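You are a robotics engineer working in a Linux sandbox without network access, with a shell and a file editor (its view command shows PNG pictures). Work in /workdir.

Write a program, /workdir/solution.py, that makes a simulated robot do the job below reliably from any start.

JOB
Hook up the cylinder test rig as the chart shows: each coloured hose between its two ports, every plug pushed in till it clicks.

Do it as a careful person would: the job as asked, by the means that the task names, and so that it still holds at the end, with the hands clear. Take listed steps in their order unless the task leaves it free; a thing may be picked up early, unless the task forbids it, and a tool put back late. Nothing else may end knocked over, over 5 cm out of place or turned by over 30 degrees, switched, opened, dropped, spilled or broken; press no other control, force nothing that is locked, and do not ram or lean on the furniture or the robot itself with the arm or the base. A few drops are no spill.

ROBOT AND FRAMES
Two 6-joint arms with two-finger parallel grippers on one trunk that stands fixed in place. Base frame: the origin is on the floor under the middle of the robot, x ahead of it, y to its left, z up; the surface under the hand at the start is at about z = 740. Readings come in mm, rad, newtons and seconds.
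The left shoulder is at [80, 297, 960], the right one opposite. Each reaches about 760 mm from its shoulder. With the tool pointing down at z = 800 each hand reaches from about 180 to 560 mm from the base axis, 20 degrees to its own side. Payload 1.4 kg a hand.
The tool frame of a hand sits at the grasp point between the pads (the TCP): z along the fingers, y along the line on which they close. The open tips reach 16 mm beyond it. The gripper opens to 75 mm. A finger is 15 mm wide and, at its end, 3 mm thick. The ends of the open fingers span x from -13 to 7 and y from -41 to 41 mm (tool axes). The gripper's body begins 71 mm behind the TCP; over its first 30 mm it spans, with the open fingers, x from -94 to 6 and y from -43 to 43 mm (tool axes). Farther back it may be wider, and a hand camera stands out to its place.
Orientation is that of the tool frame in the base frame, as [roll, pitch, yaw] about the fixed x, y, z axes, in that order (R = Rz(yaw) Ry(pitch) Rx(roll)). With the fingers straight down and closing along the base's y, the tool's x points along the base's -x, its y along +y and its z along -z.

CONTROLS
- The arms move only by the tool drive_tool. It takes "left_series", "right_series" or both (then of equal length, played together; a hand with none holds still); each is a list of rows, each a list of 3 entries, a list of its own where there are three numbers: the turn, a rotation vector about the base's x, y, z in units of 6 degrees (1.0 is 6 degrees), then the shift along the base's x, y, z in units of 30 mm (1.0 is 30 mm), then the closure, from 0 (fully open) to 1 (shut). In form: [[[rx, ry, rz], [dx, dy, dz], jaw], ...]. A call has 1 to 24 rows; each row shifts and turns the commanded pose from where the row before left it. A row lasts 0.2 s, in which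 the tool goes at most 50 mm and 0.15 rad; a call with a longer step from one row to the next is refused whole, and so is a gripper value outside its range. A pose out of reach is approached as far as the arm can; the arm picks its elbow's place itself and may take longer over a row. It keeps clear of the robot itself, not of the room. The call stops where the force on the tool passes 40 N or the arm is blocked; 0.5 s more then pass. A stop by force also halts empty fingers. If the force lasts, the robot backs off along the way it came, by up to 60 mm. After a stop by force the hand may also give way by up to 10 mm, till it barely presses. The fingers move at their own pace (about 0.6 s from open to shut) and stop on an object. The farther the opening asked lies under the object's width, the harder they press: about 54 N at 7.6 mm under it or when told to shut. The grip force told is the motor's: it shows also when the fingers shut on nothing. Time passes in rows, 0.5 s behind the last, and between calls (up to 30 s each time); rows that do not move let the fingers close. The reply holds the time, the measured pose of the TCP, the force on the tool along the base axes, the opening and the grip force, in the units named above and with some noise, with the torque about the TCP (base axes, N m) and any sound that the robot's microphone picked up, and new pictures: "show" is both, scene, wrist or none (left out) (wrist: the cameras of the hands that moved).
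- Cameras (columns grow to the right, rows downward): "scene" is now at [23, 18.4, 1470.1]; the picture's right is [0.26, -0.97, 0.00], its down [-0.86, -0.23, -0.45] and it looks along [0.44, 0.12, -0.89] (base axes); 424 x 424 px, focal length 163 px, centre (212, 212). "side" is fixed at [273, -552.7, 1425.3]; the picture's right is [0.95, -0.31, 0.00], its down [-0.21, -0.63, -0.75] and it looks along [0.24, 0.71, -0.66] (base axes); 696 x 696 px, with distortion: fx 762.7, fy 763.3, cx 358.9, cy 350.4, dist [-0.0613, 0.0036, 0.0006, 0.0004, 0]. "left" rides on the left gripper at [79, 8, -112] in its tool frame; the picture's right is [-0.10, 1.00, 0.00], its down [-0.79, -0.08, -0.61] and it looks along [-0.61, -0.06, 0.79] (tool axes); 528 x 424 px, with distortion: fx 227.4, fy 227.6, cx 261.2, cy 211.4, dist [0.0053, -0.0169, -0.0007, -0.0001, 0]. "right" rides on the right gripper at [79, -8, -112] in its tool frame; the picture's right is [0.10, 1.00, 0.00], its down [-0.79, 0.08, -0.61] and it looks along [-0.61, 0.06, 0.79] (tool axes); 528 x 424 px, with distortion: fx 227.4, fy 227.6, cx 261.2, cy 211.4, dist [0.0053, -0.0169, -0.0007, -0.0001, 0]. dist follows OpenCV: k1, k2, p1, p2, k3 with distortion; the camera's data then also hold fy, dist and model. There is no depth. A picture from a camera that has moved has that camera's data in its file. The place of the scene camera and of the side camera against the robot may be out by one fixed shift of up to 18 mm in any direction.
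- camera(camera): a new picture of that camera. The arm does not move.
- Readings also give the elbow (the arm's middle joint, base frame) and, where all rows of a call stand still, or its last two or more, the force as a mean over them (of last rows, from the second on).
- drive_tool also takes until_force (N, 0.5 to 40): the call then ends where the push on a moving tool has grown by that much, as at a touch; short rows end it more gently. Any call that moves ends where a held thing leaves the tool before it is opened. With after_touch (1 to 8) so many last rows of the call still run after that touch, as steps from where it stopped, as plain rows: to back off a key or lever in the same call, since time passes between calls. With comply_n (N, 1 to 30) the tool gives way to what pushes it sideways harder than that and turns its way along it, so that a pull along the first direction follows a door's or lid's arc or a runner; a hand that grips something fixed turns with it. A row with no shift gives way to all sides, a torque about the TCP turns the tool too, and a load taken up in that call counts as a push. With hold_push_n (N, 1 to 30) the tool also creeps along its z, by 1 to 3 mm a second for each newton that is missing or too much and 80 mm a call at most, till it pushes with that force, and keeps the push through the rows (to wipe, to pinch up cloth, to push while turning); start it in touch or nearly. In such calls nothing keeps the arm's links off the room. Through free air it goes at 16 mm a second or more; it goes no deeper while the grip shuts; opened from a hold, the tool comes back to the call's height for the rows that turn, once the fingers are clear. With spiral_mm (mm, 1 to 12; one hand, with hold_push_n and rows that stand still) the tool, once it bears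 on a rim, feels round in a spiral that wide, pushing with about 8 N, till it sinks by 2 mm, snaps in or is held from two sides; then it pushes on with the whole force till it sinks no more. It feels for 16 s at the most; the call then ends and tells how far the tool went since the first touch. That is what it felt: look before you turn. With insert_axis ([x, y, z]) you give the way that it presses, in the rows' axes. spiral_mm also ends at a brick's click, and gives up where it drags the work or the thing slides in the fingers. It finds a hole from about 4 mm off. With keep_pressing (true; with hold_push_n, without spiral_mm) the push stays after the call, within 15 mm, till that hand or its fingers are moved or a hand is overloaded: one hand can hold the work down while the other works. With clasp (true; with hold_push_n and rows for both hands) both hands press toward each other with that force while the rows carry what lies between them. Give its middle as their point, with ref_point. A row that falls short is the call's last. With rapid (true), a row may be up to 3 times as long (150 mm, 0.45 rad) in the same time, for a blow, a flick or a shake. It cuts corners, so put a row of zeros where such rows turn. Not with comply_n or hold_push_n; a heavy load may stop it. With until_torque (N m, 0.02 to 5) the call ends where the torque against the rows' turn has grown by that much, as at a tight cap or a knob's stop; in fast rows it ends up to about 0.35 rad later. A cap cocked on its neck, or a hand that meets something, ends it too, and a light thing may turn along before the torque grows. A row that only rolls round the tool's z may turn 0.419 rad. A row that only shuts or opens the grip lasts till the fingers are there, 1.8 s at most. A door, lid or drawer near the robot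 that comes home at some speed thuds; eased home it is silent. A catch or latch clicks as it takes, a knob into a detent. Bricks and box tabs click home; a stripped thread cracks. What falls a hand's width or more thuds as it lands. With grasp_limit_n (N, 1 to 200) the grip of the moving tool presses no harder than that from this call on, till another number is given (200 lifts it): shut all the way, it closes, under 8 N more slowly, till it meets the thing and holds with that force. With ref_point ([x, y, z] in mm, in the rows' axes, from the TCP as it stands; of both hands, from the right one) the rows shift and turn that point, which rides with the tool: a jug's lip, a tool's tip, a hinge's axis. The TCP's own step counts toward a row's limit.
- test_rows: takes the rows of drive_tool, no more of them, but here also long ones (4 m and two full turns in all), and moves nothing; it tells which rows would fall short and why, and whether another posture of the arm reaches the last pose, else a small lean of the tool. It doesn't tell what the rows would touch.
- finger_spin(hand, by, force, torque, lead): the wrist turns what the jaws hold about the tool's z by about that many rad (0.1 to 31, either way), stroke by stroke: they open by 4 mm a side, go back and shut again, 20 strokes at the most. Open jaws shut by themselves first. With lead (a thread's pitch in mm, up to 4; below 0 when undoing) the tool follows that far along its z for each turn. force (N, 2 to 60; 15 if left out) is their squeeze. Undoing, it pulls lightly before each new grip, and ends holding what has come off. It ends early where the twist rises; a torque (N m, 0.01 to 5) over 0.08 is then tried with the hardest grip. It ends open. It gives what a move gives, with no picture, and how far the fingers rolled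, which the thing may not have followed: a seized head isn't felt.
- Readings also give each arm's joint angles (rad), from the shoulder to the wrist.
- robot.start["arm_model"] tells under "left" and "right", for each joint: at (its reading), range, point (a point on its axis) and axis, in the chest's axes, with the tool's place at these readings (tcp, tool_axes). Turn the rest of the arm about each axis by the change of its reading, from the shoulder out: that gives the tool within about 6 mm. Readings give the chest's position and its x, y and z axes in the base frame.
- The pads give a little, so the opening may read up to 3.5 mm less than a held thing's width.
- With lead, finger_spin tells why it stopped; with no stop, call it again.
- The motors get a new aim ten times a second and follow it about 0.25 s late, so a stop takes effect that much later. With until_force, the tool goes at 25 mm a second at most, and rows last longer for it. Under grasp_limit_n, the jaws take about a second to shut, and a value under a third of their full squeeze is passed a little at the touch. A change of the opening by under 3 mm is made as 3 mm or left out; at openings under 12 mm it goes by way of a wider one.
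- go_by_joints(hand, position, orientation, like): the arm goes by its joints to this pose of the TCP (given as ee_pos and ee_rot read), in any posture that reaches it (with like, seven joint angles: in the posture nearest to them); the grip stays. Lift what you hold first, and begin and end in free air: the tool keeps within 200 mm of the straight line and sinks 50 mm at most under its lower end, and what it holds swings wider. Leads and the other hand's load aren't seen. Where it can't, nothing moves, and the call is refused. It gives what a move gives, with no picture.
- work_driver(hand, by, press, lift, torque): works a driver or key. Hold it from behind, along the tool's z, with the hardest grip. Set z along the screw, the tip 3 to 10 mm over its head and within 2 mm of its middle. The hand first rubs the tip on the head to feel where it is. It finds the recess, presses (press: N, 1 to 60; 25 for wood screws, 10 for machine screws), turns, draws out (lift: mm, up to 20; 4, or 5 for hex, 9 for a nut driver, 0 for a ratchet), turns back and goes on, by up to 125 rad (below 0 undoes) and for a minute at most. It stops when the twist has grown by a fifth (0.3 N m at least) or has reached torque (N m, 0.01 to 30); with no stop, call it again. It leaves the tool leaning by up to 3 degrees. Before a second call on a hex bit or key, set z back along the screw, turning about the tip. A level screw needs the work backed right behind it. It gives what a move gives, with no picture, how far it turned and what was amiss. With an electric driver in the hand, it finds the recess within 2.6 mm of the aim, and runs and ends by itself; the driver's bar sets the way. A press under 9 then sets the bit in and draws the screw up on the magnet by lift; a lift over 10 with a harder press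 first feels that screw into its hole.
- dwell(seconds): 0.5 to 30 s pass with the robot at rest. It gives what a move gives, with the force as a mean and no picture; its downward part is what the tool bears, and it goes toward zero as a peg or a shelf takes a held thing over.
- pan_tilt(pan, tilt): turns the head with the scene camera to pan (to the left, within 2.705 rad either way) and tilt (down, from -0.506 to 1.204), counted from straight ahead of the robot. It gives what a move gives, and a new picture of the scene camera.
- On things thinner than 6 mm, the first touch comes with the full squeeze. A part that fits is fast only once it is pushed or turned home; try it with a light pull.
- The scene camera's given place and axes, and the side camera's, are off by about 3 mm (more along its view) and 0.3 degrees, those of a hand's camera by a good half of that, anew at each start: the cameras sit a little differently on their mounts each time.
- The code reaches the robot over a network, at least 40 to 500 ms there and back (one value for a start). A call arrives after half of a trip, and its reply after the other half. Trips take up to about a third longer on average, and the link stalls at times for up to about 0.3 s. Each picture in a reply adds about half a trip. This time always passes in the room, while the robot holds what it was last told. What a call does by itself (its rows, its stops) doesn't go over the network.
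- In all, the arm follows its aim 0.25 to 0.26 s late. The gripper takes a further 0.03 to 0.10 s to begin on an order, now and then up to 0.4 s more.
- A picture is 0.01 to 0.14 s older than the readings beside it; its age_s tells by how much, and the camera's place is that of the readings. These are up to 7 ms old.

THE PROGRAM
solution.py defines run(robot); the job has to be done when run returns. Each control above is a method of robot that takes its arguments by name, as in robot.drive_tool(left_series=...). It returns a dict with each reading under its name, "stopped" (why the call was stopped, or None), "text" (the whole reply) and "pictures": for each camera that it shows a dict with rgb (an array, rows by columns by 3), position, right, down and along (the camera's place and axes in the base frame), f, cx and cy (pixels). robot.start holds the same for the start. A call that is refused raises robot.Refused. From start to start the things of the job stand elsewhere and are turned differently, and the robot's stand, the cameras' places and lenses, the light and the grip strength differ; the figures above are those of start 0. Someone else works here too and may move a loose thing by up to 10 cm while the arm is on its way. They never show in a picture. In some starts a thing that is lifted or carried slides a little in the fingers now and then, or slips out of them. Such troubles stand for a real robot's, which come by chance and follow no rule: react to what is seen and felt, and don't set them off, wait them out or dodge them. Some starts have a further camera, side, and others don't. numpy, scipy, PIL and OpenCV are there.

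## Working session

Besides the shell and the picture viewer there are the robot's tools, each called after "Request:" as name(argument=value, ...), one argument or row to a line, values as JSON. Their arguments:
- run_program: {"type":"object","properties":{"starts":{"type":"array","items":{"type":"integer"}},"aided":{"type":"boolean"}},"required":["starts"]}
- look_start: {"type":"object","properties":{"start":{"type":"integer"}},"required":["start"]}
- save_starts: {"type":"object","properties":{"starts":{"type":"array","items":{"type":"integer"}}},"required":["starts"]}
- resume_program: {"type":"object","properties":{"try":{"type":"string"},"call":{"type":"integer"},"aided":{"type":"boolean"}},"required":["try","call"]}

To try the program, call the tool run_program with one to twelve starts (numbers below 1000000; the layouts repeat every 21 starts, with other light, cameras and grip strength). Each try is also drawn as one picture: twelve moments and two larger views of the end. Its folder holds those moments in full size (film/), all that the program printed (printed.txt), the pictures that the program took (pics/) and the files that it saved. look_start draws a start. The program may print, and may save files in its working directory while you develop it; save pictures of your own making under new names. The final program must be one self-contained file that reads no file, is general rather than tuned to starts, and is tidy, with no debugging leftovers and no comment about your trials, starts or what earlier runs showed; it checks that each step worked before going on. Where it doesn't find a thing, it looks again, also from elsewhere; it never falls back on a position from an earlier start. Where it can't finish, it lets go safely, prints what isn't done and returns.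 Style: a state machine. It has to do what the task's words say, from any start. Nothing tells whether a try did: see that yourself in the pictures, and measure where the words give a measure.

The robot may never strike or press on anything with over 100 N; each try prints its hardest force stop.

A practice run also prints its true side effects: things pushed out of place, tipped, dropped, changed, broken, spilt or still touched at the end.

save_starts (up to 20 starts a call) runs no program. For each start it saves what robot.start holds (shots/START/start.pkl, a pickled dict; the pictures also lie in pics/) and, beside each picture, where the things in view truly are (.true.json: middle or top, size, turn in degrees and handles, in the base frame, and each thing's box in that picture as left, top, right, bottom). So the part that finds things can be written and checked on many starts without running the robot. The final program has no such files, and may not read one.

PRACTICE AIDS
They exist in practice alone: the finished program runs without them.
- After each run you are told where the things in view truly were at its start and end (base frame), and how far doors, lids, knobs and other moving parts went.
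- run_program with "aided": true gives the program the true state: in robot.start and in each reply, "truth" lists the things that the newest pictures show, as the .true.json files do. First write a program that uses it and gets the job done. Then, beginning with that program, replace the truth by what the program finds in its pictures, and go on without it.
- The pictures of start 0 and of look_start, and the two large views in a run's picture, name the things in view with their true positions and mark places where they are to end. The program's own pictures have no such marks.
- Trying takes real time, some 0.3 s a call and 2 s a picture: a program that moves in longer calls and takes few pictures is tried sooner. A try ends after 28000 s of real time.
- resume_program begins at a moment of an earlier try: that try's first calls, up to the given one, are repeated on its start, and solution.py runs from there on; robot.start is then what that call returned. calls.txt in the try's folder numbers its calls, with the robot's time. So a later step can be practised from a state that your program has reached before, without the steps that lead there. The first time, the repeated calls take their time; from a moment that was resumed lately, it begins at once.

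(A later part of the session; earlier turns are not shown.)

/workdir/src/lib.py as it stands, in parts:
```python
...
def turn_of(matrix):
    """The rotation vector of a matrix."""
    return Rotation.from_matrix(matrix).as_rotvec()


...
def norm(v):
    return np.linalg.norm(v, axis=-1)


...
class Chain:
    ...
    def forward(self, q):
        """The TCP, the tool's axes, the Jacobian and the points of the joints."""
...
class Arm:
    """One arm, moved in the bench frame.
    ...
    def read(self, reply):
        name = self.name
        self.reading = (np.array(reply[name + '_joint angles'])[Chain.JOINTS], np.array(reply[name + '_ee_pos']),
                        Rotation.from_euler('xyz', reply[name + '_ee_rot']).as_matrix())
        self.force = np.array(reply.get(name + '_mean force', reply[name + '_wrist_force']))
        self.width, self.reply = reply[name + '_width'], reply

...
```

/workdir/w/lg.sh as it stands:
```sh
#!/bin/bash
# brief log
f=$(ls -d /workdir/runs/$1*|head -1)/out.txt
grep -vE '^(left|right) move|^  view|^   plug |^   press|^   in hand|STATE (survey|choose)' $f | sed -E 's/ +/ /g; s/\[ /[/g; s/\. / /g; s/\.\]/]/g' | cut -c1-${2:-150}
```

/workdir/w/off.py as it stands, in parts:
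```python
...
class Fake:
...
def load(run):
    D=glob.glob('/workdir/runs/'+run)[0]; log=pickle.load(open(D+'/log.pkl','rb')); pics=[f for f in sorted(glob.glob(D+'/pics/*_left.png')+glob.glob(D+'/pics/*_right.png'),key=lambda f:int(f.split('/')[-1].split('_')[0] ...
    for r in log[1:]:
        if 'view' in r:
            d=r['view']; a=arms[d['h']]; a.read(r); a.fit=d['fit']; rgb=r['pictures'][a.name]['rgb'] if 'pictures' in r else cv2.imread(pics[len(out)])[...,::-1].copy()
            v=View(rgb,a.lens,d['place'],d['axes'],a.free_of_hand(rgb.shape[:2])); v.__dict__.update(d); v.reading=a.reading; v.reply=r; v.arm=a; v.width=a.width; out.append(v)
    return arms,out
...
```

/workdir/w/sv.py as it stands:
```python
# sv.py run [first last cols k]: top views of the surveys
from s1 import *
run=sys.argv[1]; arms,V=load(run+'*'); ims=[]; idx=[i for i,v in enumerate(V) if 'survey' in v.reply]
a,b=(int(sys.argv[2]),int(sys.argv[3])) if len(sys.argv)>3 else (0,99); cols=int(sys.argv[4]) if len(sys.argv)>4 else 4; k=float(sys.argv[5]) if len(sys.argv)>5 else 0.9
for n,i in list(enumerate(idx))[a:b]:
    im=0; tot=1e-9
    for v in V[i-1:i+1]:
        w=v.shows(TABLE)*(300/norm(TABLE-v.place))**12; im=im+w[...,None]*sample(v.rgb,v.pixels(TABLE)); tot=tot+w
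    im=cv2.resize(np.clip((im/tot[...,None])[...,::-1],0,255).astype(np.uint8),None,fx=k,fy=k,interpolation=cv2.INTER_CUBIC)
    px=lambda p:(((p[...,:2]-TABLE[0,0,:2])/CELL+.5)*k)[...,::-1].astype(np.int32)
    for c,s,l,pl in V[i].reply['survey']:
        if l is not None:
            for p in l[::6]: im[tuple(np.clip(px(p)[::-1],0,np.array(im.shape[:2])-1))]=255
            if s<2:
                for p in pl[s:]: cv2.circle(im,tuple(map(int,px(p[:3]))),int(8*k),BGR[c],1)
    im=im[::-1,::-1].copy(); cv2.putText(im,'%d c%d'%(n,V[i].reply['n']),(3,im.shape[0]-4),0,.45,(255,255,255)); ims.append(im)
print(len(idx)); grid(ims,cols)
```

Request:
run_program(
  starts=[7,4,13],
)

```text
start 7: the program ran to its end; ended at 313 s after 175 calls; force stops 0; side effects: none; picture: runs/021_start7/film.png
truly, at the start (base frame, mm): red air hose middle [472.0, 46.0, 744.0]; red hose plug middle [473.0, 202.0, 747.0], turned 0.0 degrees; red hose plug middle [472.0, -110.0, 747.0], turned 1.0 degrees; yellow air hose middle [383.0, -64.0, 744.0]; yellow hose plug middle [427.0, 85.0, 747.0], turned -17.0 degrees; yellow hose plug middle [339.0, -214.0, 747.0], turned 163.0 degrees; green air hose middle [257.0, 12.0, 744.0]; green hose plug middle [283.0, 166.0, 747.0], turned 168.0 degrees; green hose plug middle [231.0, -142.0, 747.0], turned -9.0 degrees; blue air hose middle [338.0, -61.0, 744.0]; blue hose plug middle [375.0, 157.0, 747.0], turned -10.0 degrees; blue hose plug middle [300.0, -279.0, 747.0], turned -10.0 degrees; teal mailer right inner wall middle [333.0, 406.0, 741.0], turned to 0.0 degrees (shut 90.0, open 0.0); steel tyre middle [403.0, -370.0, 752.0], turned -90.0 degrees; teal mailer right wall top middle [333.0, 435.0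, 741.0], turned to 0.0 degrees (shut 90.0, open 0.0); teal mailer right outer wall middle [333.0, 465.0, 741.0], turned to -0.0 degrees (shut 90.0, open 0.0)
truly, at the end (base frame, mm): red air hose middle [472.0, 46.0, 744.0]; red hose plug middle [473.0, 202.0, 747.0], turned 0.0 degrees; red hose plug middle [472.0, -110.0, 747.0], turned 1.0 degrees; yellow air hose middle [383.0, -64.0, 744.0]; yellow hose plug middle [427.0, 85.0, 748.0], turned -19.0 degrees; yellow hose plug middle [339.0, -214.0, 748.0], turned 169.0 degrees; green air hose middle [325.0, -77.0, 764.0]; green hose plug middle [211.0, 26.0, 748.0], turned -141.0 degrees; green hose plug middle [463.0, -131.0, 781.0], turned 96.0 degrees; blue air hose middle [338.0, -61.0, 744.0]; blue hose plug middle [375.0, 157.0, 748.0], turned -15.0 degrees; blue hose plug middle [300.0, -279.0, 748.0], turned -12.0 degrees; teal mailer right inner wall middle [333.0, 406.0, 741.0], turned to 0.0 degrees (shut 90.0, open 0.0); teal mailer right wall top middle [333.0, 435.0, 741.0], turned to 0.0 degrees (shut 90.0, open 0.0); steel tyre middle [403.0, -370.0, 752.0], turned -90.0 degrees; teal mailer right front ear middle [251.0, 470.0, 741.0], turned to -0.0 degrees (shut 90.0, open 0.0)
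truly, parts that move: teal mailer right inner wall turns from 90 (shut) to 0 (open) degrees: 0 at the start, 0 to 0 on the way, 0 at the end; teal mailer right wall top turns from 90 (shut) to 0 (open) degrees: 0 at the start, 0 to 0 on the way, 0 at the end; teal mailer right outer wall turns from 90 (shut) to 0 (open) degrees: -0 at the start, -0 to -0 on the way, -0 at the end; teal mailer right front ear turns from 90 (shut) to 0 (open) degrees: -0 at the start, -0 to -0 on the way, -0 at the end; teal mailer front wall turns from 90 (shut) to 0 (open) degrees: 0 at the start, 0 to 0 on the way, 0 at the end

start 4: the program ran to its end; ended at 326 s after 173 calls; force stops 0; side effects: none; picture: runs/021_start4/film.png
truly, at the start (base frame, mm): red air hose middle [234.0, 77.0, 744.0]; red hose plug middle [270.0, 229.0, 747.0], turned -13.0 degrees; red hose plug middle [199.0, -75.0, 747.0], turned -12.0 degrees; yellow air hose middle [415.0, 101.0, 744.0]; yellow hose plug middle [417.0, 256.0, 747.0], turned -1.0 degrees; yellow hose plug middle [413.0, -56.0, 747.0], turned 179.0 degrees; green air hose middle [266.0, -59.0, 744.0]; green hose plug middle [256.0, 97.0, 747.0], turned -179.0 degrees; green hose plug middle [276.0, -214.0, 747.0], turned 4.0 degrees; blue air hose middle [347.0, 66.0, 744.0]; blue hose plug middle [377.0, 285.0, 747.0], turned -8.0 degrees; blue hose plug middle [318.0, -153.0, 747.0], turned -8.0 degrees; teal mailer right inner wall middle [283.0, 456.0, 741.0], turned to 0.0 degrees (shut 90.0, open 0.0); teal mailer right wall top middle [283.0, 485.0, 741.0], turned to 0.0 degrees (shut 90.0, open 0.0); steel tyre middle [353.0, -320.0, 752.0], turned -90.0 degrees; teal mailer right outer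 wall middle [283.0, 515.0, 741.0], turned to -0.0 degrees (shut 90.0, open 0.0)
truly, at the end (base frame, mm): red air hose middle [352.0, 220.0, 748.0]; red hose plug middle [370.0, 375.0, 748.0], turned 171.0 degrees; red hose plug middle [330.0, 65.0, 748.0], turned -5.0 degrees; yellow air hose middle [415.0, 101.0, 744.0]; yellow hose plug middle [417.0, 256.0, 747.0], turned -1.0 degrees; yellow hose plug middle [413.0, -56.0, 747.0], turned 179.0 degrees; green air hose middle [279.0, -27.0, 757.0]; green hose plug middle [165.0, 74.0, 748.0], turned -140.0 degrees; green hose plug middle [419.0, -81.0, 781.0], turned 75.0 degrees; blue air hose middle [316.0, -35.0, 744.0]; blue hose plug middle [294.0, 184.0, 747.0], turned -23.0 degrees; blue hose plug middle [332.0, -254.0, 748.0], turned -178.0 degrees; steel tyre middle [353.0, -320.0, 752.0], turned -90.0 degrees; teal mailer right inner wall middle [283.0, 456.0, 741.0], turned to 0.0 degrees (shut 90.0, open 0.0); teal mailer right wall top middle [283.0, 485.0, 741.0], turned to 0.0 degrees (shut 90.0, open 0.0); flanged inner race middle [298.0, -400.0, 758.0], turned -90.0 degrees
truly, parts that move: teal mailer right inner wall turns from 90 (shut) to 0 (open) degrees: 0 at the start, 0 to 0 on the way, 0 at the end; teal mailer right wall top turns from 90 (shut) to 0 (open) degrees: 0 at the start, 0 to 0 on the way, 0 at the end; teal mailer right outer wall turns from 90 (shut) to 0 (open) degrees: -0 at the start, -0 to -0 on the way, -0 at the end; teal mailer right back ear turns from 90 (shut) to 0 (open) degrees: 0 at the start, 0 to 0 on the way, 0 at the end; teal mailer right front ear turns from 90 (shut) to 0 (open) degrees: -0 at the start, -0 to -0 on the way, -0 at the end

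start 13: the program ran to its end; ended at 255 s after 149 calls; force stops 0; side effects: none; picture: runs/021_start13/film.png
truly, at the start (base frame, mm): red air hose middle [314.0, 106.0, 744.0]; red hose plug middle [278.0, 258.0, 747.0], turned 13.0 degrees; red hose plug middle [349.0, -45.0, 747.0], turned 15.0 degrees; yellow air hose middle [454.0, 21.0, 744.0]; yellow hose plug middle [470.0, 176.0, 747.0], turned -6.0 degrees; yellow hose plug middle [438.0, -134.0, 747.0], turned 173.0 degrees; green air hose middle [242.0, 98.0, 744.0]; green hose plug middle [234.0, 254.0, 747.0], turned -179.0 degrees; green hose plug middle [250.0, -58.0, 747.0], turned 3.0 degrees; blue air hose middle [349.0, 81.0, 744.0]; blue hose plug middle [324.0, 301.0, 747.0], turned 6.0 degrees; blue hose plug middle [373.0, -138.0, 747.0], turned 6.0 degrees; teal mailer right inner wall middle [333.0, 456.0, 741.0], turned to 0.0 degrees (shut 90.0, open 0.0); steel tyre middle [403.0, -320.0, 752.0], turned -90.0 degrees; teal mailer right wall top middle [333.0, 485.0, 741.0], turned to 0.0 degrees (shut 90.0, open 0.0); teal mailer right outer wall middle [333.0, 515.0, 741.0], turned to -0.0 degrees (shut 90.0, open 0.0)
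truly, at the end (base frame, mm): red air hose middle [379.0, 200.0, 745.0]; red hose plug middle [418.0, 351.0, 748.0], turned -15.0 degrees; red hose plug middle [339.0, 49.0, 748.0], turned 125.0 degrees; yellow air hose middle [454.0, 21.0, 744.0]; yellow hose plug middle [470.0, 176.0, 747.0], turned -6.0 degrees; yellow hose plug middle [438.0, -134.0, 747.0], turned 173.0 degrees; green air hose middle [385.0, -34.0, 772.0]; green hose plug middle [469.0, -1.0, 781.0], turned 99.0 degrees; green hose plug middle [469.0, -81.0, 782.0], turned 73.0 degrees; blue air hose middle [349.0, 82.0, 744.0]; blue hose plug middle [324.0, 302.0, 748.0], turned 3.0 degrees; blue hose plug middle [373.0, -138.0, 748.0], turned 0.0 degrees; teal mailer right outer wall middle [333.0, 515.0, 741.0], turned to -0.0 degrees (shut 90.0, open 0.0); teal mailer right wall top middle [333.0, 485.0, 741.0], turned to 0.0 degrees (shut 90.0, open 0.0); teal mailer right front ear middle [251.0, 520.0, 741.0], turned to -0.0 degrees (shut 90.0, open 0.0); teal mailer right inner wall middle [333.0, 456.0, 741.0], turned to 0.0 degrees (shut 90.0, open 0.0)
truly, parts that move: teal mailer right inner wall turns from 90 (shut) to 0 (open) degrees: 0 at the start, 0 to 0 on the way, 0 at the end; teal mailer right wall top turns from 90 (shut) to 0 (open) degrees: 0 at the start, 0 to 0 on the way, 0 at the end; teal mailer right outer wall turns from 90 (shut) to 0 (open) degrees: -0 at the start, -0 to -0 on the way, -0 at the end; teal mailer right front ear turns from 90 (shut) to 0 (open) degrees: -0 at the start, -0 to -0 on the way, -0 at the end; teal mailer right back ear turns from 90 (shut) to 0 (open) degrees: 0 at the start, 0 to 0 on the way, 0 at the end
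```

```bash
cd /workdir/runs; for d in 021*; do echo == $d; grep STATE $d/out.txt | sed -n '1p;$p'; done; cd ../w; ./lg.sh 021_start7
```

```text
== 021_start13
STATE calibrate call 0 cpu 1 t 0 16:08:21
STATE survey call 148 cpu 16 t 255 16:13:11
== 021_start4
STATE calibrate call 0 cpu 0 t 0 16:08:21
STATE choose call 172 cpu 21 t 325 16:13:50
== 021_start7
STATE calibrate call 0 cpu 1 t 0 16:08:20
STATE choose call 174 cpu 24 t 312 16:13:57
STATE calibrate call 0 cpu 1 t 0 16:08:20
 green 0 354 [-256 -135.5 -99.1] [-206.5 167.4 80 ]
 yellow 0 366 [-63.3 85.3 72.8] [-147.9 -209 -105 ]
 blue 0 489 [-187.3 -273.7 -100 ] [-115.2 158 78.7]
 red 0 363 [-19 200 89.5] [-18.6 -102.5 -90.3]
CHOOSE green 0 slant 58 dist 348
 outlook False ['g 2.3', 'y 2.4', 'b 2.2', 'r 3.5']
 plan move green [-256 -135.5 -99.1] [array([-73 , -185 , -67.5])] cost -87
STATE carry call 27 cpu 5 t 56 16:09:14
TAKE right green plug [-257.8 -146.9 14.8 80.9 30 0 ] 28 askew 180 cost -87 [78.9 70.9]
 found [-1 -0.6 -1 -0.2 0.6] drift [0.2 0 -0.8]
 steer [-0.1 -0.6 -0.5] was [0.1 -2.1 0.6] F [-1.3 -1.2 1.3]
 grip 13.5 dz 2.7 F [-2.6 -3.1 9.8]
 green 0 360 [-75.1 -183.5 -68.6] [-186.3 100.7 112.4]
 yellow 0 369 [-63.3 85.1 73 ] [-147.6 -208.4 -103.8]
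 blue 0 489 [-187 -273.4 -99.8] [-115.2 157.5 79.4]
 red 0 354 [-19.5 200.5 83.3] [-19.1 -102.1 -86.8]
CHOOSE green 0 slant 54 dist 282
 outlook True ['g 0.1', 'y 2.4', 'b 2.2', 'r 2.9']
 plan plug green [-75.1 -183.5 -68.6] [] cost 0
STATE plug call 45 cpu 9 t 91 16:09:52
TAKE right green plug [-79.5 -172.1 14.7 -68.6 33 0 ] 28 askew 0 cost 0 [42.5 29 ]
 found [1.8 -2.5 -0.9 0 -0.7] drift [0.2 0.1 0.5]
 steer [-0.1 -0.3 -0.5] was [-0.4 2.1 1.8] F [-0.2 -0.2 1.6]
 grip 13.5 dz -0.6 F [-2.8 0.1 8.2]
 held [-48.9 -132.2 39.4 -1.5 0.1] moved [-0 0.5 -0 -0 -0.1] quality 0.28 drift [-0.8 0.1 -0.2]
 steer [1 0.1 1.1] was [-5.7 -4.8 -3.1] F [0 -0.1 -0.7]
 steer [-0.3 0.6 -0.1] was [-1.5 0.1 2 ] F [-1.7 -1.3 0.9]
 steer [0.2 0.3 0.2] was [-2.8 0.6 0.8] F [-3.3 -1.3 1.6]
 steer [-0.1 0.8 0.3] was [-1.8 0.3 0.9] F [-3.8 -1.7 -0.1]
 steer [-1.6 -0.4 0.7] was [-2.1 0.8 1 ] F [-6.5 -1.1 6 ]
 steer [-3.1 -0.7 0.4] was [-3.6 -0.4 1.5] F [-11.4 -1.2 13.1]
 aim 1 (0, 0) tip [0.9 -0.7 -1.1] [1 0 -0.4]
 SHORT stopped in row 4 (right hand): the arm was blocked; the commanded pose is now the measured one []
FAILED the right arm was held up
STATE recover call 75 cpu 9 t 141 16:10:52
 green 0 288 [-75.7 -107.8 -21.7] [-268.7 36.8 124.7]
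 yellow 0 363 [-62.9 85.3 73.6] [-147.2 -208 -108.9]
 blue 0 489 [-186.7 -273.2 -99.1] [-114.9 157.5 75.9]
 red 0 375 [-18.7 199.8 91.6] [-18.4 -102.2 -91.3]
FAILED the green hose is not found
STATE recover call 81 cpu 10 t 151 16:11:03
 green 0 357 [7 -121.9 4.5] [-268.6 36.6 124.8]
 yellow 0 372 [-62.7 85.2 71.7] [-147.7 -208.2 -103.8]
 blue 0 486 [-187.1 -273 -99.6] [-115.1 157.5 77.9]
 red 0 363 [-18.1 200.5 91.6] [-18.7 -102.3 -91.1]
CHOOSE green 0 slant 34 dist 296
 outlook False ['g 4.3', 'y 1.9', 'b 2.2', 'r 3.5']
 plan move green [-133.3 -87.6 167.8] [array([-181., -125., 149])] cost -116
STATE carry call 85 cpu 14 t 156 16:11:11
TAKE left green hose [-136.9 -86.8 14.5 -12.2 17 0 ] 22 askew 180 cost -116 [65.1 4.6]
 found [-1.7 -7.8 0 -4 0 ] drift [-0.1 0.8 -1.2]
 steer [1.7 -2.1 0.4] was [-1.6 4.1 2.3] F [-2.4 4.6 1.2]
 steer [-0.8 1.3 -3.1] was [1.1 -1.7 0.8] F [1.3 -1.9 -0.5]
 grip 4.2 dz 1.1 F [-2.4 2.8 6.5]
 green 0 303 [-86.3 -181.2 -33 ] [-301.1 -39.5 151.9]
 yellow 0 369 [-63 85.3 72.6] [-147.9 -209.1 -105.8]
 blue 0 492 [-187.2 -274 -99.9] [-114.9 158.1 79.3]
 red 0 363 [-18.6 200.5 90.8] [-18.9 -101.9 -91.4]
CHOOSE green 0 slant 18 dist 293
 outlook True ['g 2.2', 'y 2.4', 'b 2.2', 'r 3.5']
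 plan move green [-216.4 -91.1 -34.7] [array([-127 , -65 , -65.9])] cost -72
STATE carry call 106 cpu 18 t 194 16:11:54
TAKE right green hose [-213.4 -93.2 14.5 145.3 17 0 ] 14 askew 180 cost -72 [95.6 45.3]
 found [-1.1 -1.6 0 0 0 ] drift [0 0 0]
 steer [-0.5 -0.4 -0.5] was [-1.3 -0.9 1.9] F [-2.3 -2 0.7]
 grip 4.9 dz 1.3 F [-1.6 -1.5 11.3]
 green 0 351 [-68 -211.7 -67.2] [-210.1 59.2 124.1]
 yellow 0 372 [-62.8 85 73.3] [-147.5 -208.7 -102.5]
 blue 0 492 [-187 -273.7 -99.3] [-114.9 157.9 76.9]
 red 0 360 [-18.8 199.8 92.2] [-18.6 -102.4 -91.6]
CHOOSE green 0 slant 45 dist 265
 outlook True ['g 0.0', 'y 2.4', 'b 2.2', 'r 3.5']
 plan plug green [-68 -211.7 -67.2] [] cost 0
STATE plug call 127 cpu 21 t 237 16:12:40
TAKE right green plug [-72.7 -200.4 14.7 -67.2 33 0 ] 28 askew 0 cost 0 [30.7 42.2]
 found [1.1 -1.2 -1 -1.1 -0.7] drift [0.3 0.1 0.5]
 steer [0.8 -0.2 -0.3] was [-3.3 0.2 0.3] F [-1.7 -1.6 0.9]
 grip 13.5 dz -1.7 F [-2.3 0.6 9.8]
 held [-47.6 -130.5 41.9 -2 0 ] moved [1.2 0.5 0.8 -0.3 0.1] quality 0.35 drift [-0.8 0.3 -0.1]
 steer [2 0.3 1.2] was [-4.4 -3.3 -0.6] F [-2.1 -0.8 1 ]
 steer [-0.4 0.2 1.2] was [-0.5 0.3 2.1] F [-1.9 -1.1 0.9]
 steer [0.9 0.7 0 ] was [-2.9 0.2 2.1] F [-2.2 -1.4 0.6]
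 steer [-0.9 0.2 -0.4] was [-1.1 0.7 0.8] F [-1.8 0.1 0.7]
 steer [-0.2 -0.6 -0 ] was [-2.9 0.2 0.4] F [-2.9 -1.4 0.8]
 steer [-1.7 0.3 -0.1] was [-2.2 -0.6 0.7] F [-5.4 -2.1 3.2]
 aim 1 (0, 0) tip [2.3 0.4 -1.6] [1 0 -0.4]
 SHORT stopped in row 4 (right hand): the arm was blocked; the commanded pose is now the measured one []
FAILED the right arm was held up
STATE recover call 160 cpu 22 t 290 16:13:37
 green 0 261 [-97.7 -108.2 -24.3] [-276.2 26.5 128.9]
 yellow 0 369 [-61.8 85.4 72.6] [-144.2 -208.9 -104.1]
 blue 0 492 [-183.7 -273.8 -99.1] [-115 157.5 78 ]
 red 0 378 [-18.1 200.1 91.5] [-19 -102.4 -89.5]
FAILED the green hose is not found
STATE recover call 166 cpu 23 t 301 16:13:47
 green 0 297 [-62.3 -112.1 -9 ] [-276.2 26.1 128.6]
 yellow 0 369 [-62.6 85.3 73.8] [-146.4 -206.7 -109.3]
 blue 0 489 [-185.9 -272.3 -98.3] [-115 157.7 78.9]
 red 0 372 [-18.7 199.9 90.6] [-19 -102.8 -87.7]
FAILED the green hose is not found
STATE recover call 170 cpu 23 t 306 16:13:51
 green 0 360 [8.2 -125 1.3] [-276.2 28.9 128.5]
 yellow 0 366 [-63.7 85.3 70.4] [-148.3 -208.3 -102.6]
 blue 0 492 [-187.8 -273.8 -99.6] [-114.6 157.1 80.2]
 red 0 360 [-18.7 200.5 93.3] [-18.7 -103.6 -90.2]
```

```bash
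cd /workdir/runs; for d in 021_start7 021_start4 021_start13; do echo == $d; grep -E '^   (press|aim|held|grip)|SHORT|FAILED|CHOOSE' $d/out.txt | grep -B3 -A0 -E 'press|aim|SHORT' | grep -v '^--' | sed -E 's/ +/ /g; s/\[ /[/g; s/ \]/]/g; s/ w 13.*\[\]//' | cut -c1-120; done
```

```text
== 021_start7
CHOOSE green 0 slant 54 dist 282
 grip 13.5 dz -0.6 F [-2.8 0.1 8.2]
 held [-48.9 -132.2 39.4 -1.5 0.1] moved [-0. 0.5 -0. -0. -0.1] quality 0.28 drift [-0.8 0.1 -0.2]
 aim 1 (0, 0) tip [0.9 -0.7 -1.1] [1. 0. -0.4]
 press 4 depth -2.0 tip [2. -1.5 -0.8] [-1.6 32.5 -1.] F [-13.3 -0.5 12.3]
 press 9 depth -1.8 tip [3.3 -2.3 -0.6] [-1.8 32.3 -1.2] F [-16.9 -0. 13.4]
 press 14 depth -1.9 tip [4.9 -2.6 -1.6] [-1.9 32.3 -1.3] F [-22.7 -1.7 12.4]
 press 18 depth 3.7 tip [10.4 -2.6 -0.4] [-2.2 33.1 -1.1] F [-22.4 -2. 8.1]
 press 22 depth 2.5 tip [12. -3.8 -1.] [-2.1 32.4 -1.7] F [-31.6 -1.2 14.6]
 press 25 depth 2.7 tip [12.9 -4.3 -0.9] [-2. 32.4 -1.7] F [-33.9 -1.1 15.1]
 SHORT stopped in row 4 (right hand): the arm was blocked; the commanded pose is now the measured one []
CHOOSE green 0 slant 45 dist 265
 grip 13.5 dz -1.7 F [-2.3 0.6 9.8]
 held [-47.6 -130.5 41.9 -2. 0.] moved [1.2 0.5 0.8 -0.3 0.1] quality 0.35 drift [-0.8 0.3 -0.1]
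 aim 1 (0, 0) tip [2.3 0.4 -1.6] [1. 0. -0.4]
 press 4 depth 2.7 tip [4.7 -0.3 -0.5] [-2. 32.8 -0.] F [-6.8 -1.9 1.]
 press 9 depth 3.2 tip [7.1 -1.3 0.1] [-2.2 33. -0.] F [-13. -1.3 4.4]
 press 14 depth 6.6 tip [11.3 -2. 0.9] [-2.4 33.1 -0.] F [-15.6 -0.5 2.1]
 press 18 depth 5.4 tip [12.3 -2.9 0.9] [-2.3 32.5 -0.4] F [-23.3 -1.1 7.5]
 press 22 depth 5.6 tip [13.5 -3.3 1.3] [-2.4 32.6 -0.6] F [-26.4 -1.3 7.9]
 press 25 depth 5.3 tip [14.1 -3.6 1.3] [-2.4 32.5 -0.7] F [-29.5 -1.4 9.2]
 press 28 depth 5.8 tip [14.8 -3.8 1.5] [-2.5 32.6 -0.8] F [-30. -0.8 10.2]
 SHORT stopped in row 4 (right hand): the arm was blocked; the commanded pose is now the measured one []
== 021_start4
CHOOSE green 0 slant 47 dist 238
 grip 13.3 dz -0.1 F [-0.9 -0.4 4.2]
 held [-45.7 -128.7 42.6 -1.3 0.1] moved [2.8 1. 2. -0.4 0.1] quality 0.32 drift [-0.8 0.3 -0.2]
 aim 1 (0, 0) tip [2.4 0.3 -0.7] [1. 0. -0.3]
 press 4 depth 2.8 tip [4.8 -0.6 -0.2] [-1.9 32.7 -0.] F [-6.9 -0.7 3.9]
 press 9 depth 6.8 tip [9.8 -0.7 0.7] [-2.3 33.2 0.4] F [-10.2 -0.9 2.2]
 press 14 depth 7.2 tip [12.4 -1.8 0.8] [-2.1 32.7 -0.] F [-17.4 -0.9 5.2]
 press 18 depth 7.6 tip [14.4 -2.4 1.3] [-2.2 32.5 -0.1] F [-22.8 -1.6 7.4]
 press 22 depth 8.1 tip [16.1 -2.8 1.6] [-2.2 32.4 -0.4] F [-26.6 -1.7 9.]
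 press 25 depth 12.3 tip [20.3 -3. 1.7] [-2.4 32.8 -0.1] F [-26.6 -0.8 7.8] w 13.3 ['heard: snap']
 press 8 depth 11.6 tip [17. -2. -1.1] [-1.6 31.4 -0.7] F [-17.8 -1. 15.2]
 press 0 depth 12.9 tip [14.4 -0.3 -1.4] [-1.2 31.7 -0.5] F [-4.9 0.2 11.8]
 press -5 depth 12.4 tip [12.3 2.1 -2.] [-0.8 32.1 0.1] F [0.5 0.3 7.7]
 press 0 depth 13.4 tip [13.9 0.7 -0.8] [-1.1 32.6 0.2] F [-1.7 -0.1 4.7]
== 021_start13
CHOOSE green 0 slant 38 dist 232
 grip 13.4 dz -2.0 F [-1.5 0.7 8.3]
 held [-46.8 -128.7 41.3 -1.5 0.2] moved [1.9 1.1 1.3 -0.4 -0.1] quality 0.36 drift [-0.5 0.5 -0.2]
 aim 1 (0, 0) tip [3.1 0.4 -0.4] [1. 0. -0.4]
 press 4 depth 3.4 tip [5.8 -0.3 0.] [-1.9 33.2 0.3] F [-8. -0.2 5.3]
 press 9 depth 7.5 tip [10.9 -0.3 0.8] [-2.2 33.5 0.4] F [-11.5 -2.4 4.]
 press 14 depth 8.0 tip [13.6 -1.1 1.2] [-2.2 33.2 0.3] F [-18.7 -1.3 6.2]
 press 18 depth 13.3 tip [19.1 -1.2 2.1] [-2.3 33.5 0.5] F [-19.4 -0.5 4.2] w 13.4 ['heard: snap']
 press 8 depth 12.8 tip [17.5 -1.2 -0.2] [-1.8 32.2 -0.4] F [-15.9 -1.7 8.6]
 press 0 depth 14.0 tip [15.4 -0.7 -0.7] [-1.4 32.3 -0.2] F [-4.4 1.4 9.8]
 press -5 depth 13.2 tip [13. 2.4 -1.3] [-1. 32.8 0.1] F [0.6 0.2 7.1]
 press 0 depth 14.1 tip [14.5 0.7 -0.1] [-1.3 33.1 0.1] F [-1.6 -0.7 4.3]
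CHOOSE green 1 slant 32 dist 292
 grip 13.4 dz -0.2 F [-1.4 -2.8 4.7]
 held [-48.2 -43. 41.1 -0.4 -0.2] moved [2. 1.1 1.4 -0.1 -0.3] quality 0.41 drift [-0.7 0.6 -0.2]
 aim B (0, 0) tip [3.6 0.4 -1.1] [1. 0. -0.3]
 press 4 depth 4.7 tip [6.6 0.1 -0.2] [-2.1 39.1 0.8] F [-6.4 -1.4 3.]
 press 9 depth 8.2 tip [11. -0.2 1.] [-2.4 39.5 1.3] F [-9.4 -1.2 0.3]
 press 14 depth 9.3 tip [14.1 -1.3 1.2] [-2.3 39.3 0.6] F [-15.9 -2. 1.8]
 press 18 depth 10.1 tip [16.1 -1.9 1.6] [-2.5 39.1 0.5] F [-20. -0.9 3.4]
 press 22 depth 14.8 tip [21.1 -2.1 2.3] [-2.5 39.4 0.9] F [-20.9 -0.7 0.9] w 13.4 ['heard: snap']
 press 8 depth 13.9 tip [18.6 -1.2 -0.5] [-1.8 38.1 0.3] F [-16. -2.7 7.2]
 press 0 depth 14.8 tip [16. 0.1 -0.7] [-1.3 38.2 0.3] F [-3.9 1. 8.2]
 press -5 depth 13.3 tip [12.9 3.2 -0.9] [-0.9 38.7 0.7] F [1.5 0.7 5.1]
 press 0 depth 14.5 tip [14.9 1.4 0.2] [-1.3 39.2 0.7] F [-1.4 -0.8 3.1]
```

```bash
cd /workdir/w; cat > bl.py <<'E'
from off import *
for run in sys.argv[1:]:
  D=glob.glob('/workdir/runs/'+run+'*')[0]; log=pickle.load(open(D+'/log.pkl','rb')); rb=Fake(log[0]); arms={h:Arm(rb,h) for h in ('left','right')}
  for r in log[1:]:
    if 'cmd' in r:
        a=arms[r['cmd'][0]]; a.read(r); c=r['cmd'][1]; c=c if isinstance(c,tuple) else a.chain.forward(c)[:2]
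        if a.force[0]<-26 or r['stopped']: print(run,r['n'],c[0]-a.reading[1],'%.0f'%norm(c[0]-a.reading[1]),'%.2f'%norm(turn_of(c[1]@a.reading[2].T)),a.force,r[a.name+'_ft_torque'],(r['stopped'] or '')[:60])
E
python3 bl.py 021_start7 021_start4 020 | cut -c1-170 | head -40; python3 - <<'E'
import pickle
log=pickle.load(open('/workdir/runs/021_start7/log.pkl','rb'))
print([r['text'] for r in log[1:] if r['stopped']][0])
E
```

```text
021_start7 73 [61.5  9.4 45. ] 77 0.31 [-31.6  -1.2  14.6] [-0.04, -0.19, -0.05] 
021_start7 74 [69.9 10.3 52.6] 88 0.35 [-33.9  -1.1  15.1] [-0.01, -0.17, -0.11] 
021_start7 75 [82.8  8.2 61.5] 104 0.42 [-35.7  -1.1  13.8] [-0.07, -0.03, 0.03] stopped in row 4 (right hand): the arm was blocked; the comm
021_start7 157 [62.2  8.3 43.5] 76 0.31 [-26.4  -1.3   7.9] [0.04, -0.05, -0.07] 
021_start7 158 [70.   8.7 50.7] 87 0.35 [-29.5  -1.4   9.2] [-0.03, -0.07, -0.05] 
021_start7 159 [77.2  9.  58.1] 97 0.39 [-30.   -0.8  10.2] [0.01, 0.05, -0.05] 
021_start7 160 [89.5  7.  67.8] 112 0.46 [-35.   -1.5  10.2] [-0.1, -0.09, 0.06] stopped in row 4 (right hand): the arm was blocked; the comm
021_start4 117 [59.5  9.4 35.9] 70 0.30 [-26.6  -1.7   9. ] [0.03, -0.08, -0.05] 
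021_start4 118 [64.3  9.7 42.2] 78 0.33 [-26.6  -0.8   7.8] [-0.04, 0.13, 0.05] 
020 176 [72.9  6.4 47. ] 87 0.37 [-30.8  -0.6   6.7] [0.01, -0.04, -0.08] 
020 177 [79.7  5.9 53.5] 96 0.41 [-33.6  -0.2   7.2] [-0.08, -0.02, -0.02] 
020 178 [86.2  5.5 59.9] 105 0.45 [-37.2  -2.    7.2] [-0.03, -0.04, -0.05] 
020 195 [57.5  6.4 32.4] 66 0.28 [-26.3  -2.2   7. ] [-0.01, -0.14, -0.05] 
020 196 [64.5  6.5 38.3] 75 0.32 [-27.8  -1.    7.3] [-0.02, -0.08, -0.02] 
020 197 [71.5  6.5 45. ] 85 0.36 [-32.1  -1.8   8.9] [-0.03, -0.12, -0.01] 
020 198 [79.   6.4 51.1] 94 0.40 [-32.5   0.4   8.5] [-0.04, -0.06, -0.03] 
020 199 [85.2  5.4 58. ] 103 0.44 [-35.3  -0.9   8.6] [-0.01, -0.09, -0.02] 
020 218 [59.4  5.1 32.2] 68 0.29 [-28.8  -2.6  11.8] [-0.04, -0.25, -0.02] 
020 219 [66.6  5.3 38.4] 77 0.33 [-30.4  -1.2  10.6] [-0.12, -0.15, 0.01] 
020 220 [73.6  4.9 44.7] 86 0.37 [-33.8  -1.7  12.3] [-0.04, -0.17, 0.02] 
020 221 [80.1  4.9 51.1] 95 0.41 [-37.6  -2.   11.9] [0.02, -0.27, -0.06] 
020 222 [94.6 -0.7 59.4] 112 0.48 [-38.2  -1.2  12.2] [-0.06, -0.2, 0.05] stopped in row 4 (right hand): the force on the tool passed 
020 263 [63.3 10.7 42.9] 77 0.33 [-28.9  -0.5   5.5] [-0.03, -0.05, -0.05] 
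020 264 [70.3 10.4 48.9] 86 0.37 [-30.3   0.8   4.7] [-0.06, 0.0, -0.06] 
020 265 [76.8  9.9 55.7] 95 0.41 [-35.3  -1.8   5. ] [-0.01, -0.03, 0.02] 
020 282 [58.3 11.2 35.4] 69 0.30 [-29.8  -1.8   8.4] [-0.02, -0.15, 0.0] 
020 283 [65.6 11.6 41.8] 79 0.34 [-31.6  -0.4   9.5] [-0.06, -0.17, -0.03] 
020 284 [72.4 11.1 48.6] 88 0.38 [-35.3  -1.5   9.5] [-0.03, -0.12, -0.02] 
020 285 [79.1 10.8 55.2] 97 0.42 [-38.6  -1.6  10.4] [-0.02, -0.12, -0.04] 
020 304 [49.6 10.6 27.8] 58 0.25 [-26.9  -2.1   9. ] [-0.05, -0.21, -0.01] 
020 305 [57.2 10.7 34.2] 67 0.29 [-30.1  -2.8  11.8] [-0.03, -0.23, -0.03] 
020 306 [63.8 10.5 40.4] 76 0.33 [-32.2  -1.4   9.3] [-0.06, -0.22, -0.03] 
020 307 [70.7 10.6 47. ] 86 0.37 [-33.4  -0.6   8.9] [-0.06, -0.09, -0.02] 
020 308 [77.4 10.1 53.3] 95 0.41 [-37.1  -1.4   9.3] [-0.08, -0.13, -0.02] 
020 327 [51.7  9.6 29.6] 60 0.26 [-27.4  -2.4  10.4] [-0.03, -0.2, -0.07] 
020 328 [58.9  9.7 35.5] 69 0.30 [-29.6  -0.7   9.2] [-0.05, -0.13, 0.01] 
020 329 [65.5  9.6 41.8] 78 0.34 [-32.3  -2.1   8.7] [-0.07, -0.15, -0.03] 
020 330 [72.9  8.8 47.9] 88 0.38 [-35.7  -1.9   8.9] [-0.04, -0.13, -0.02] 
020 331 [79.2  8.3 54.5] 96 0.42 [-37.7  -1.5   7.9] [-0.02, -0.14, 0.0] 
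020 350 [52.3 10.2 30.4] 61 0.26 [-28.2  -2.1   9.7] [-0.03, -0.18, -0.06] 
time_s: 140.9
left_ee_pos: [298.2, 517.0, 941.2]
left_ee_rot: [-3.126, 0.426, -2.938]
left_wrist_force: [0.2, 0.0, 0.2]
left_mean force: [-0.32, -0.37, 0.16]
left_ft_torque: [0.03, -0.04, 0.01]
left_width: 23.7
left_grip_force: 0.0
left_joint angles: [-0.796, 0.021, 0.0, 1.963, 0.805, 1.325, -0.55]
left_elbow: [78.0, 317.9, 1224.0]
right_ee_pos: [447.8, -123.9, 796.3]
right_ee_rot: [3.138, 0.604, 3.096]
right_wrist_force: [-4.6, 2.0, 4.5]
right_mean force: [-35.7, -1.11, 13.85]
right_ft_torque: [-0.07, -0.03, 0.03]
right_width: 13.5
right_grip_force: 58.3
right_joint angles: [0.496, 0.511, 0.0, 2.032, 0.063, 1.864, 0.459]
right_elbow: [190.7, -229.0, 1190.2]
right joints allow a turn about the tool's z of: [1.571, -2.618]
chest position: [-0.3, 0.1, 959.9]
chest axes: [[1.0, 0.0, 0.0002], [0.0, 1.0, -0.0001], [-0.0002, 0.0001, 1.0]]
head pan, tilt: [-0.166, 1.11]
stops so far: 1
stopped in row 4 (right hand): the arm was blocked; the commanded pose is now the measured one
```

```bash
cd /workdir/w; for s in 4 13; do ./lg.sh 021_start$s | grep -vE 'steer|^ (held|aim)|STATE' ; done; python3 sv.py 021_start4 0 8 4 0.8; cp v.png va.png; python3 sv.py 021_start13 0 8 4 0.8; python3 -c "
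import cv2,numpy as np
cv2.imwrite('v.png',np.vstack([cv2.imread('va.png'),cv2.imread('v.png')]))"
```

```text
 green 0 348 [-162.9 -259 -87.5] [-183.4 47 94.1]
 yellow 0 363 [-23.2 206.2 85.3] [-27.6 -99.6 -89.4]
 blue 0 489 [-120.6 -197.5 -95.7] [-63.2 235.3 82.2]
 red 0 354 [-170 180 76.2] [-238.5 -117.4 -102 ]
CHOOSE green 0 slant 47 dist 238
 outlook True ['g 3.2', 'y 5.0', 'b 4.4', 'r 2.3']
 plan move red [-211.9 -25.2 80.2] [array([-109 , 135 , 112.1])] cost -100
TAKE left red hose [-211.3 -21.5 14.5 -99.8 17 0 ] 14 askew 180 cost -100 [158.7 14 ]
 found [0 0 0 0 0] drift [0.3 -0.1 -0.8]
 grip 4.7 dz 1.7 F [-1.7 2.6 11.5]
 green 0 348 [-162.9 -258.9 -87.1] [-183.1 47.2 93.9]
 yellow 0 357 [-23.2 206 85.5] [-27.2 -99.4 -86.9]
 blue 0 492 [-120.8 -197.4 -96.3] [-62.9 235.4 81.8]
 red 0 360 [-206.8 321.3 115.6] [-58.6 51.2 -56.8]
CHOOSE green 0 slant 47 dist 238
 outlook True ['g 1.2', 'y 3.0', 'b 4.8', 'r 1.8']
 plan move blue [-62.9 235.4 81.8] [array([-145 , 135 , 92.2])] cost -18
TAKE left blue plug [-61.3 246.8 14.8 -98.2 30 0 ] 28 askew 180 cost -18 [9.8 21.3]
 found [2.3 1.3 -0.9 -0.4 1.3] drift [1 -0.4 -1.3]
 grip 13.5 dz -1.1 F [-0.4 1.2 8.4]
 green 0 345 [-162.8 -258.9 -85.4] [-183.1 47.4 94 ]
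 yellow 0 363 [-22.8 206.4 86 ] [-27.6 -99 -87.1]
 blue 0 486 [-106.9 -298.1 -90.6] [-145.2 134.6 94 ]
 red 0 357 [-194.2 246 98.4] [-119.6 -51.8 -74 ]
CHOOSE green 0 slant 47 dist 238
 outlook True ['g 1.2', 'y 3.5', 'b 4.9', 'r 2.3']
 plan move red [-181.9 196.7 -70.4] [array([-73 , 275 , -94.4])] cost -43
TAKE left red hose [-183.2 200.1 14.5 -70.4 17 0 ] 22 askew 0 cost -43 [123.1 32.8]
 found [-0.5 -0.2 0 0 0 ] drift [0.9 -0.4 0.1]
 grip 4.1 dz 0.5 F [-0.8 0.7 11.4]
 green 0 351 [-162.9 -258.7 -85.7] [-183.3 47.2 93.9]
 yellow 0 360 [-22.9 206.1 87.2] [-27.1 -99.6 -90.7]
 blue 0 483 [-106.9 -298.1 -90.6] [-145.4 134.3 94.6]
 red 0 357 [-70.3 324.8 80.1] [-108.9 20.2 -95 ]
CHOOSE green 0 slant 47 dist 238
 outlook True ['g 1.2', 'y 3.0', 'b 2.1', 'r 1.1']
 plan plug green [-162.9 -258.7 -85.7] [] cost 15
TAKE right green plug [-167 -247.2 14.7 -70.7 33 0 ] 28 askew 15 cost 15 [64.1 37 ]
 found [2.4 -3.6 -0.9 -1 -0.5] drift [3.7 -0.8 -0.4]
 grip 13.3 dz -0.1 F [-0.9 -0.4 4.2]
 green 1 279 [-22.2 -128 0 ] [-254.3 -1.7 127 ]
 yellow 0 375 [-23.1 206.1 86.3] [-26.9 -99.6 -88.9]
 blue 0 483 [-106.4 -298.3 -89 ] [-145.2 134.5 94.2]
 red 0 354 [-70.1 325 80.8] [-108.9 20.5 -94.4]
CHOOSE green 1 slant 29 dist 264
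 plan move green [-180.3 -78.5 143.2] [array([-174.6, -33.8, 123.9])] cost 4
TAKE right green hose [-177.3 -80.7 30.1 143.2 17 0 ] 22 askew 0 cost 4 [71.4 36.7]
 found [1.8 2.4 0 -8 0 ] drift [0 -0 0]
 grip 0.0 dz 3.5 F [-1 -0.9 1.1]
FAILED missed the green hose
 green 1 285 [-22.2 -128 0 ] [-254.5 8.7 125.5]
 yellow 0 378 [-22.8 205.6 86.7] [-27.1 -99.4 -93.4]
 blue 0 480 [-105.5 -298.7 -90.8] [-145.1 134.4 93.5]
 red 0 354 [-70.1 324.8 80.1] [-108.8 20.4 -95.6]
CHOOSE green 1 slant 30 dist 270
 plan move green [-171.6 -80 143.4] [array([-166 , -46.1, 126.5])] cost 2
TAKE right green hose [-168.6 -82.2 31.9 143.4 17 0 ] 22 askew 0 cost 2 [63.8 31.5]
 found [-0.6 -0.8 0 -8 0 ] drift [0 -0 0]
 grip 0.0 dz 2.8 F [-1 -1 1.1]
FAILED missed the green hose
 green 1 273 [-22.2 -128 0 ] [-246.2 -3.8 128 ]
 yellow 0 366 [-23.1 206.3 85.2] [-25.6 -100.3 -91.7]
 blue 0 483 [-106.2 -298.4 -88 ] [-145.1 134.2 92.6]
 red 0 354 [-70.4 324.5 78.9] [-107.6 20.1 -94.8]
CHOOSE green 1 slant 29 dist 256
 plan plug green [-246.2 -3.8 128 ] [] cost 5
TAKE right green plug [-234.1 -11.6 19.6 128 39 21 ] 28 askew 0 cost 5 [95.6 29.4]
FAILED the green hose is not where it was
 green 1 267 [-22.2 -128 0 ] [-243.7 -7.5 129.1]
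 yellow 0 369 [-23.1 206.1 84.8] [-26.6 -103.7 -99.3]
 blue 0 486 [-106.4 -299 -88.8] [-145.1 134.1 92.9]
 red 0 357 [-70.4 324.7 79.1] [-107.9 20.1 -96.1]
CHOOSE green 1 slant 29 dist 252
 plan plug green [-243.7 -7.5 129.1] [] cost 7
TAKE right green plug [-231.9 -15.4 18.4 129.1 39 21 ] 21 askew 0 cost 7 [91.2 26.9]
FAILED the green hose is not where it was
 green 1 288 [-22.2 -128 0 ] [-257.3 9.7 128.3]
 yellow 0 357 [-22.9 205.8 85.7] [-26.6 -99.8 -88.9]
 blue 0 483 [-106.3 -298.8 -90.3] [-145.2 134.5 94.3]
 red 0 357 [-69.9 325 80 ] [-108.8 20.4 -95.6]
 green 0 345 [-238.9 -100.9 -87.7] [-254.8 204.6 93.1]
 yellow 0 366 [-21.5 125.2 81.2] [-52.8 -177.5 -94.9]
 blue 0 486 [-115.6 -182.5 -83.7] [-164.9 252.2 96.4]
 red 0 354 [-209.8 209 102.4] [-139.9 -89.6 -78.1]
CHOOSE green 0 slant 55 dist 406
 outlook False ['g 2.4', 'y 3.2', 'b 4.6', 'r 1.4']
 plan move green [-238.9 -100.9 -87.7] [array([-127 , -285 , -74.2])] cost -83
TAKE right green plug [-238.4 -112.4 14.8 92.3 30 0 ] 28 askew 180 cost -83 [87.1 75 ]
 found [1 -1.3 -1.1 0.7 1.1] drift [1.5 0.3 -1.2]
 grip 13.4 dz -0.4 F [-1 -3.3 11.2]
 green 0 357 [-129 -282.1 -75.8] [-204.6 14.5 102.9]
 yellow 0 360 [-19.6 126.3 98.7] [-51.7 -178 -90 ]
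 blue 0 483 [-115.9 -183 -83.2] [-164.8 252.2 96.8]
 red 0 351 [-209.7 209.2 101.9] [-140 -90 -77.4]
CHOOSE green 0 slant 38 dist 231
 outlook True ['g 0.2', 'y 3.7', 'b 4.6', 'r 1.4']
 plan move red [-199.7 158.2 -80.5] [array([-91 , 255 , -104.3])] cost -24
TAKE left red hose [-200.3 161.8 14.5 -80.5 17 0 ] 22 askew 0 cost -24 [149 20.8]
 found [0 0 0 -4 0] drift [1.1 -0.3 -0.2]
 grip 4.5 dz 1.1 F [-1.1 0.5 15.8]
 green 0 357 [-128.9 -282.2 -75.4] [-204.6 14.6 103.1]
 yellow 0 360 [-19.7 126.2 97.3] [-52.2 -177.9 -96.5]
 blue 0 489 [-115.9 -182.6 -82.8] [-164.9 252.8 96.5]
 red 0 360 [-72.4 301.9 75.8] [-147.8 4.8 -107.1]
CHOOSE green 0 slant 38 dist 232
 outlook True ['g 0.2', 'y 3.0', 'b 4.1', 'r 0.1']
 plan plug green [-128.9 -282.2 -75.4] [] cost 0
TAKE right green plug [-132 -270.4 14.7 -75.4 33 0 ] 28 askew 0 cost 0 [43.1 44.3]
 found [-1.3 0.4 -0.7 -1.5 -0.4] drift [-0 0 0]
 grip 13.4 dz -2.0 F [-1.5 0.7 8.3]
 green 1 306 [-22.2 -128 0 ] [-269.5 27.4 129.1]
 yellow 0 375 [-19 126.1 97.1] [-52.5 -176.9 -98.2]
 blue 0 486 [-116.2 -181.9 -83.2] [-164.9 252.9 96.9]
 red 0 360 [-72.4 301.7 75.9] [-148.8 4.2 -107.9]
CHOOSE green 1 slant 32 dist 292
 plan plug green [-269.5 27.4 129.1] [] cost 2
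TAKE right green plug [-260.9 16.9 14.5 129.1 39 0 ] 28 askew 0 cost 2 [136.4 46 ]
 found [-3.1 4.7 -0.4 0.4 -0.4] drift [0 -0 0]
 grip 13.4 dz -0.2 F [-1.4 -2.8 4.7]
9
4
```

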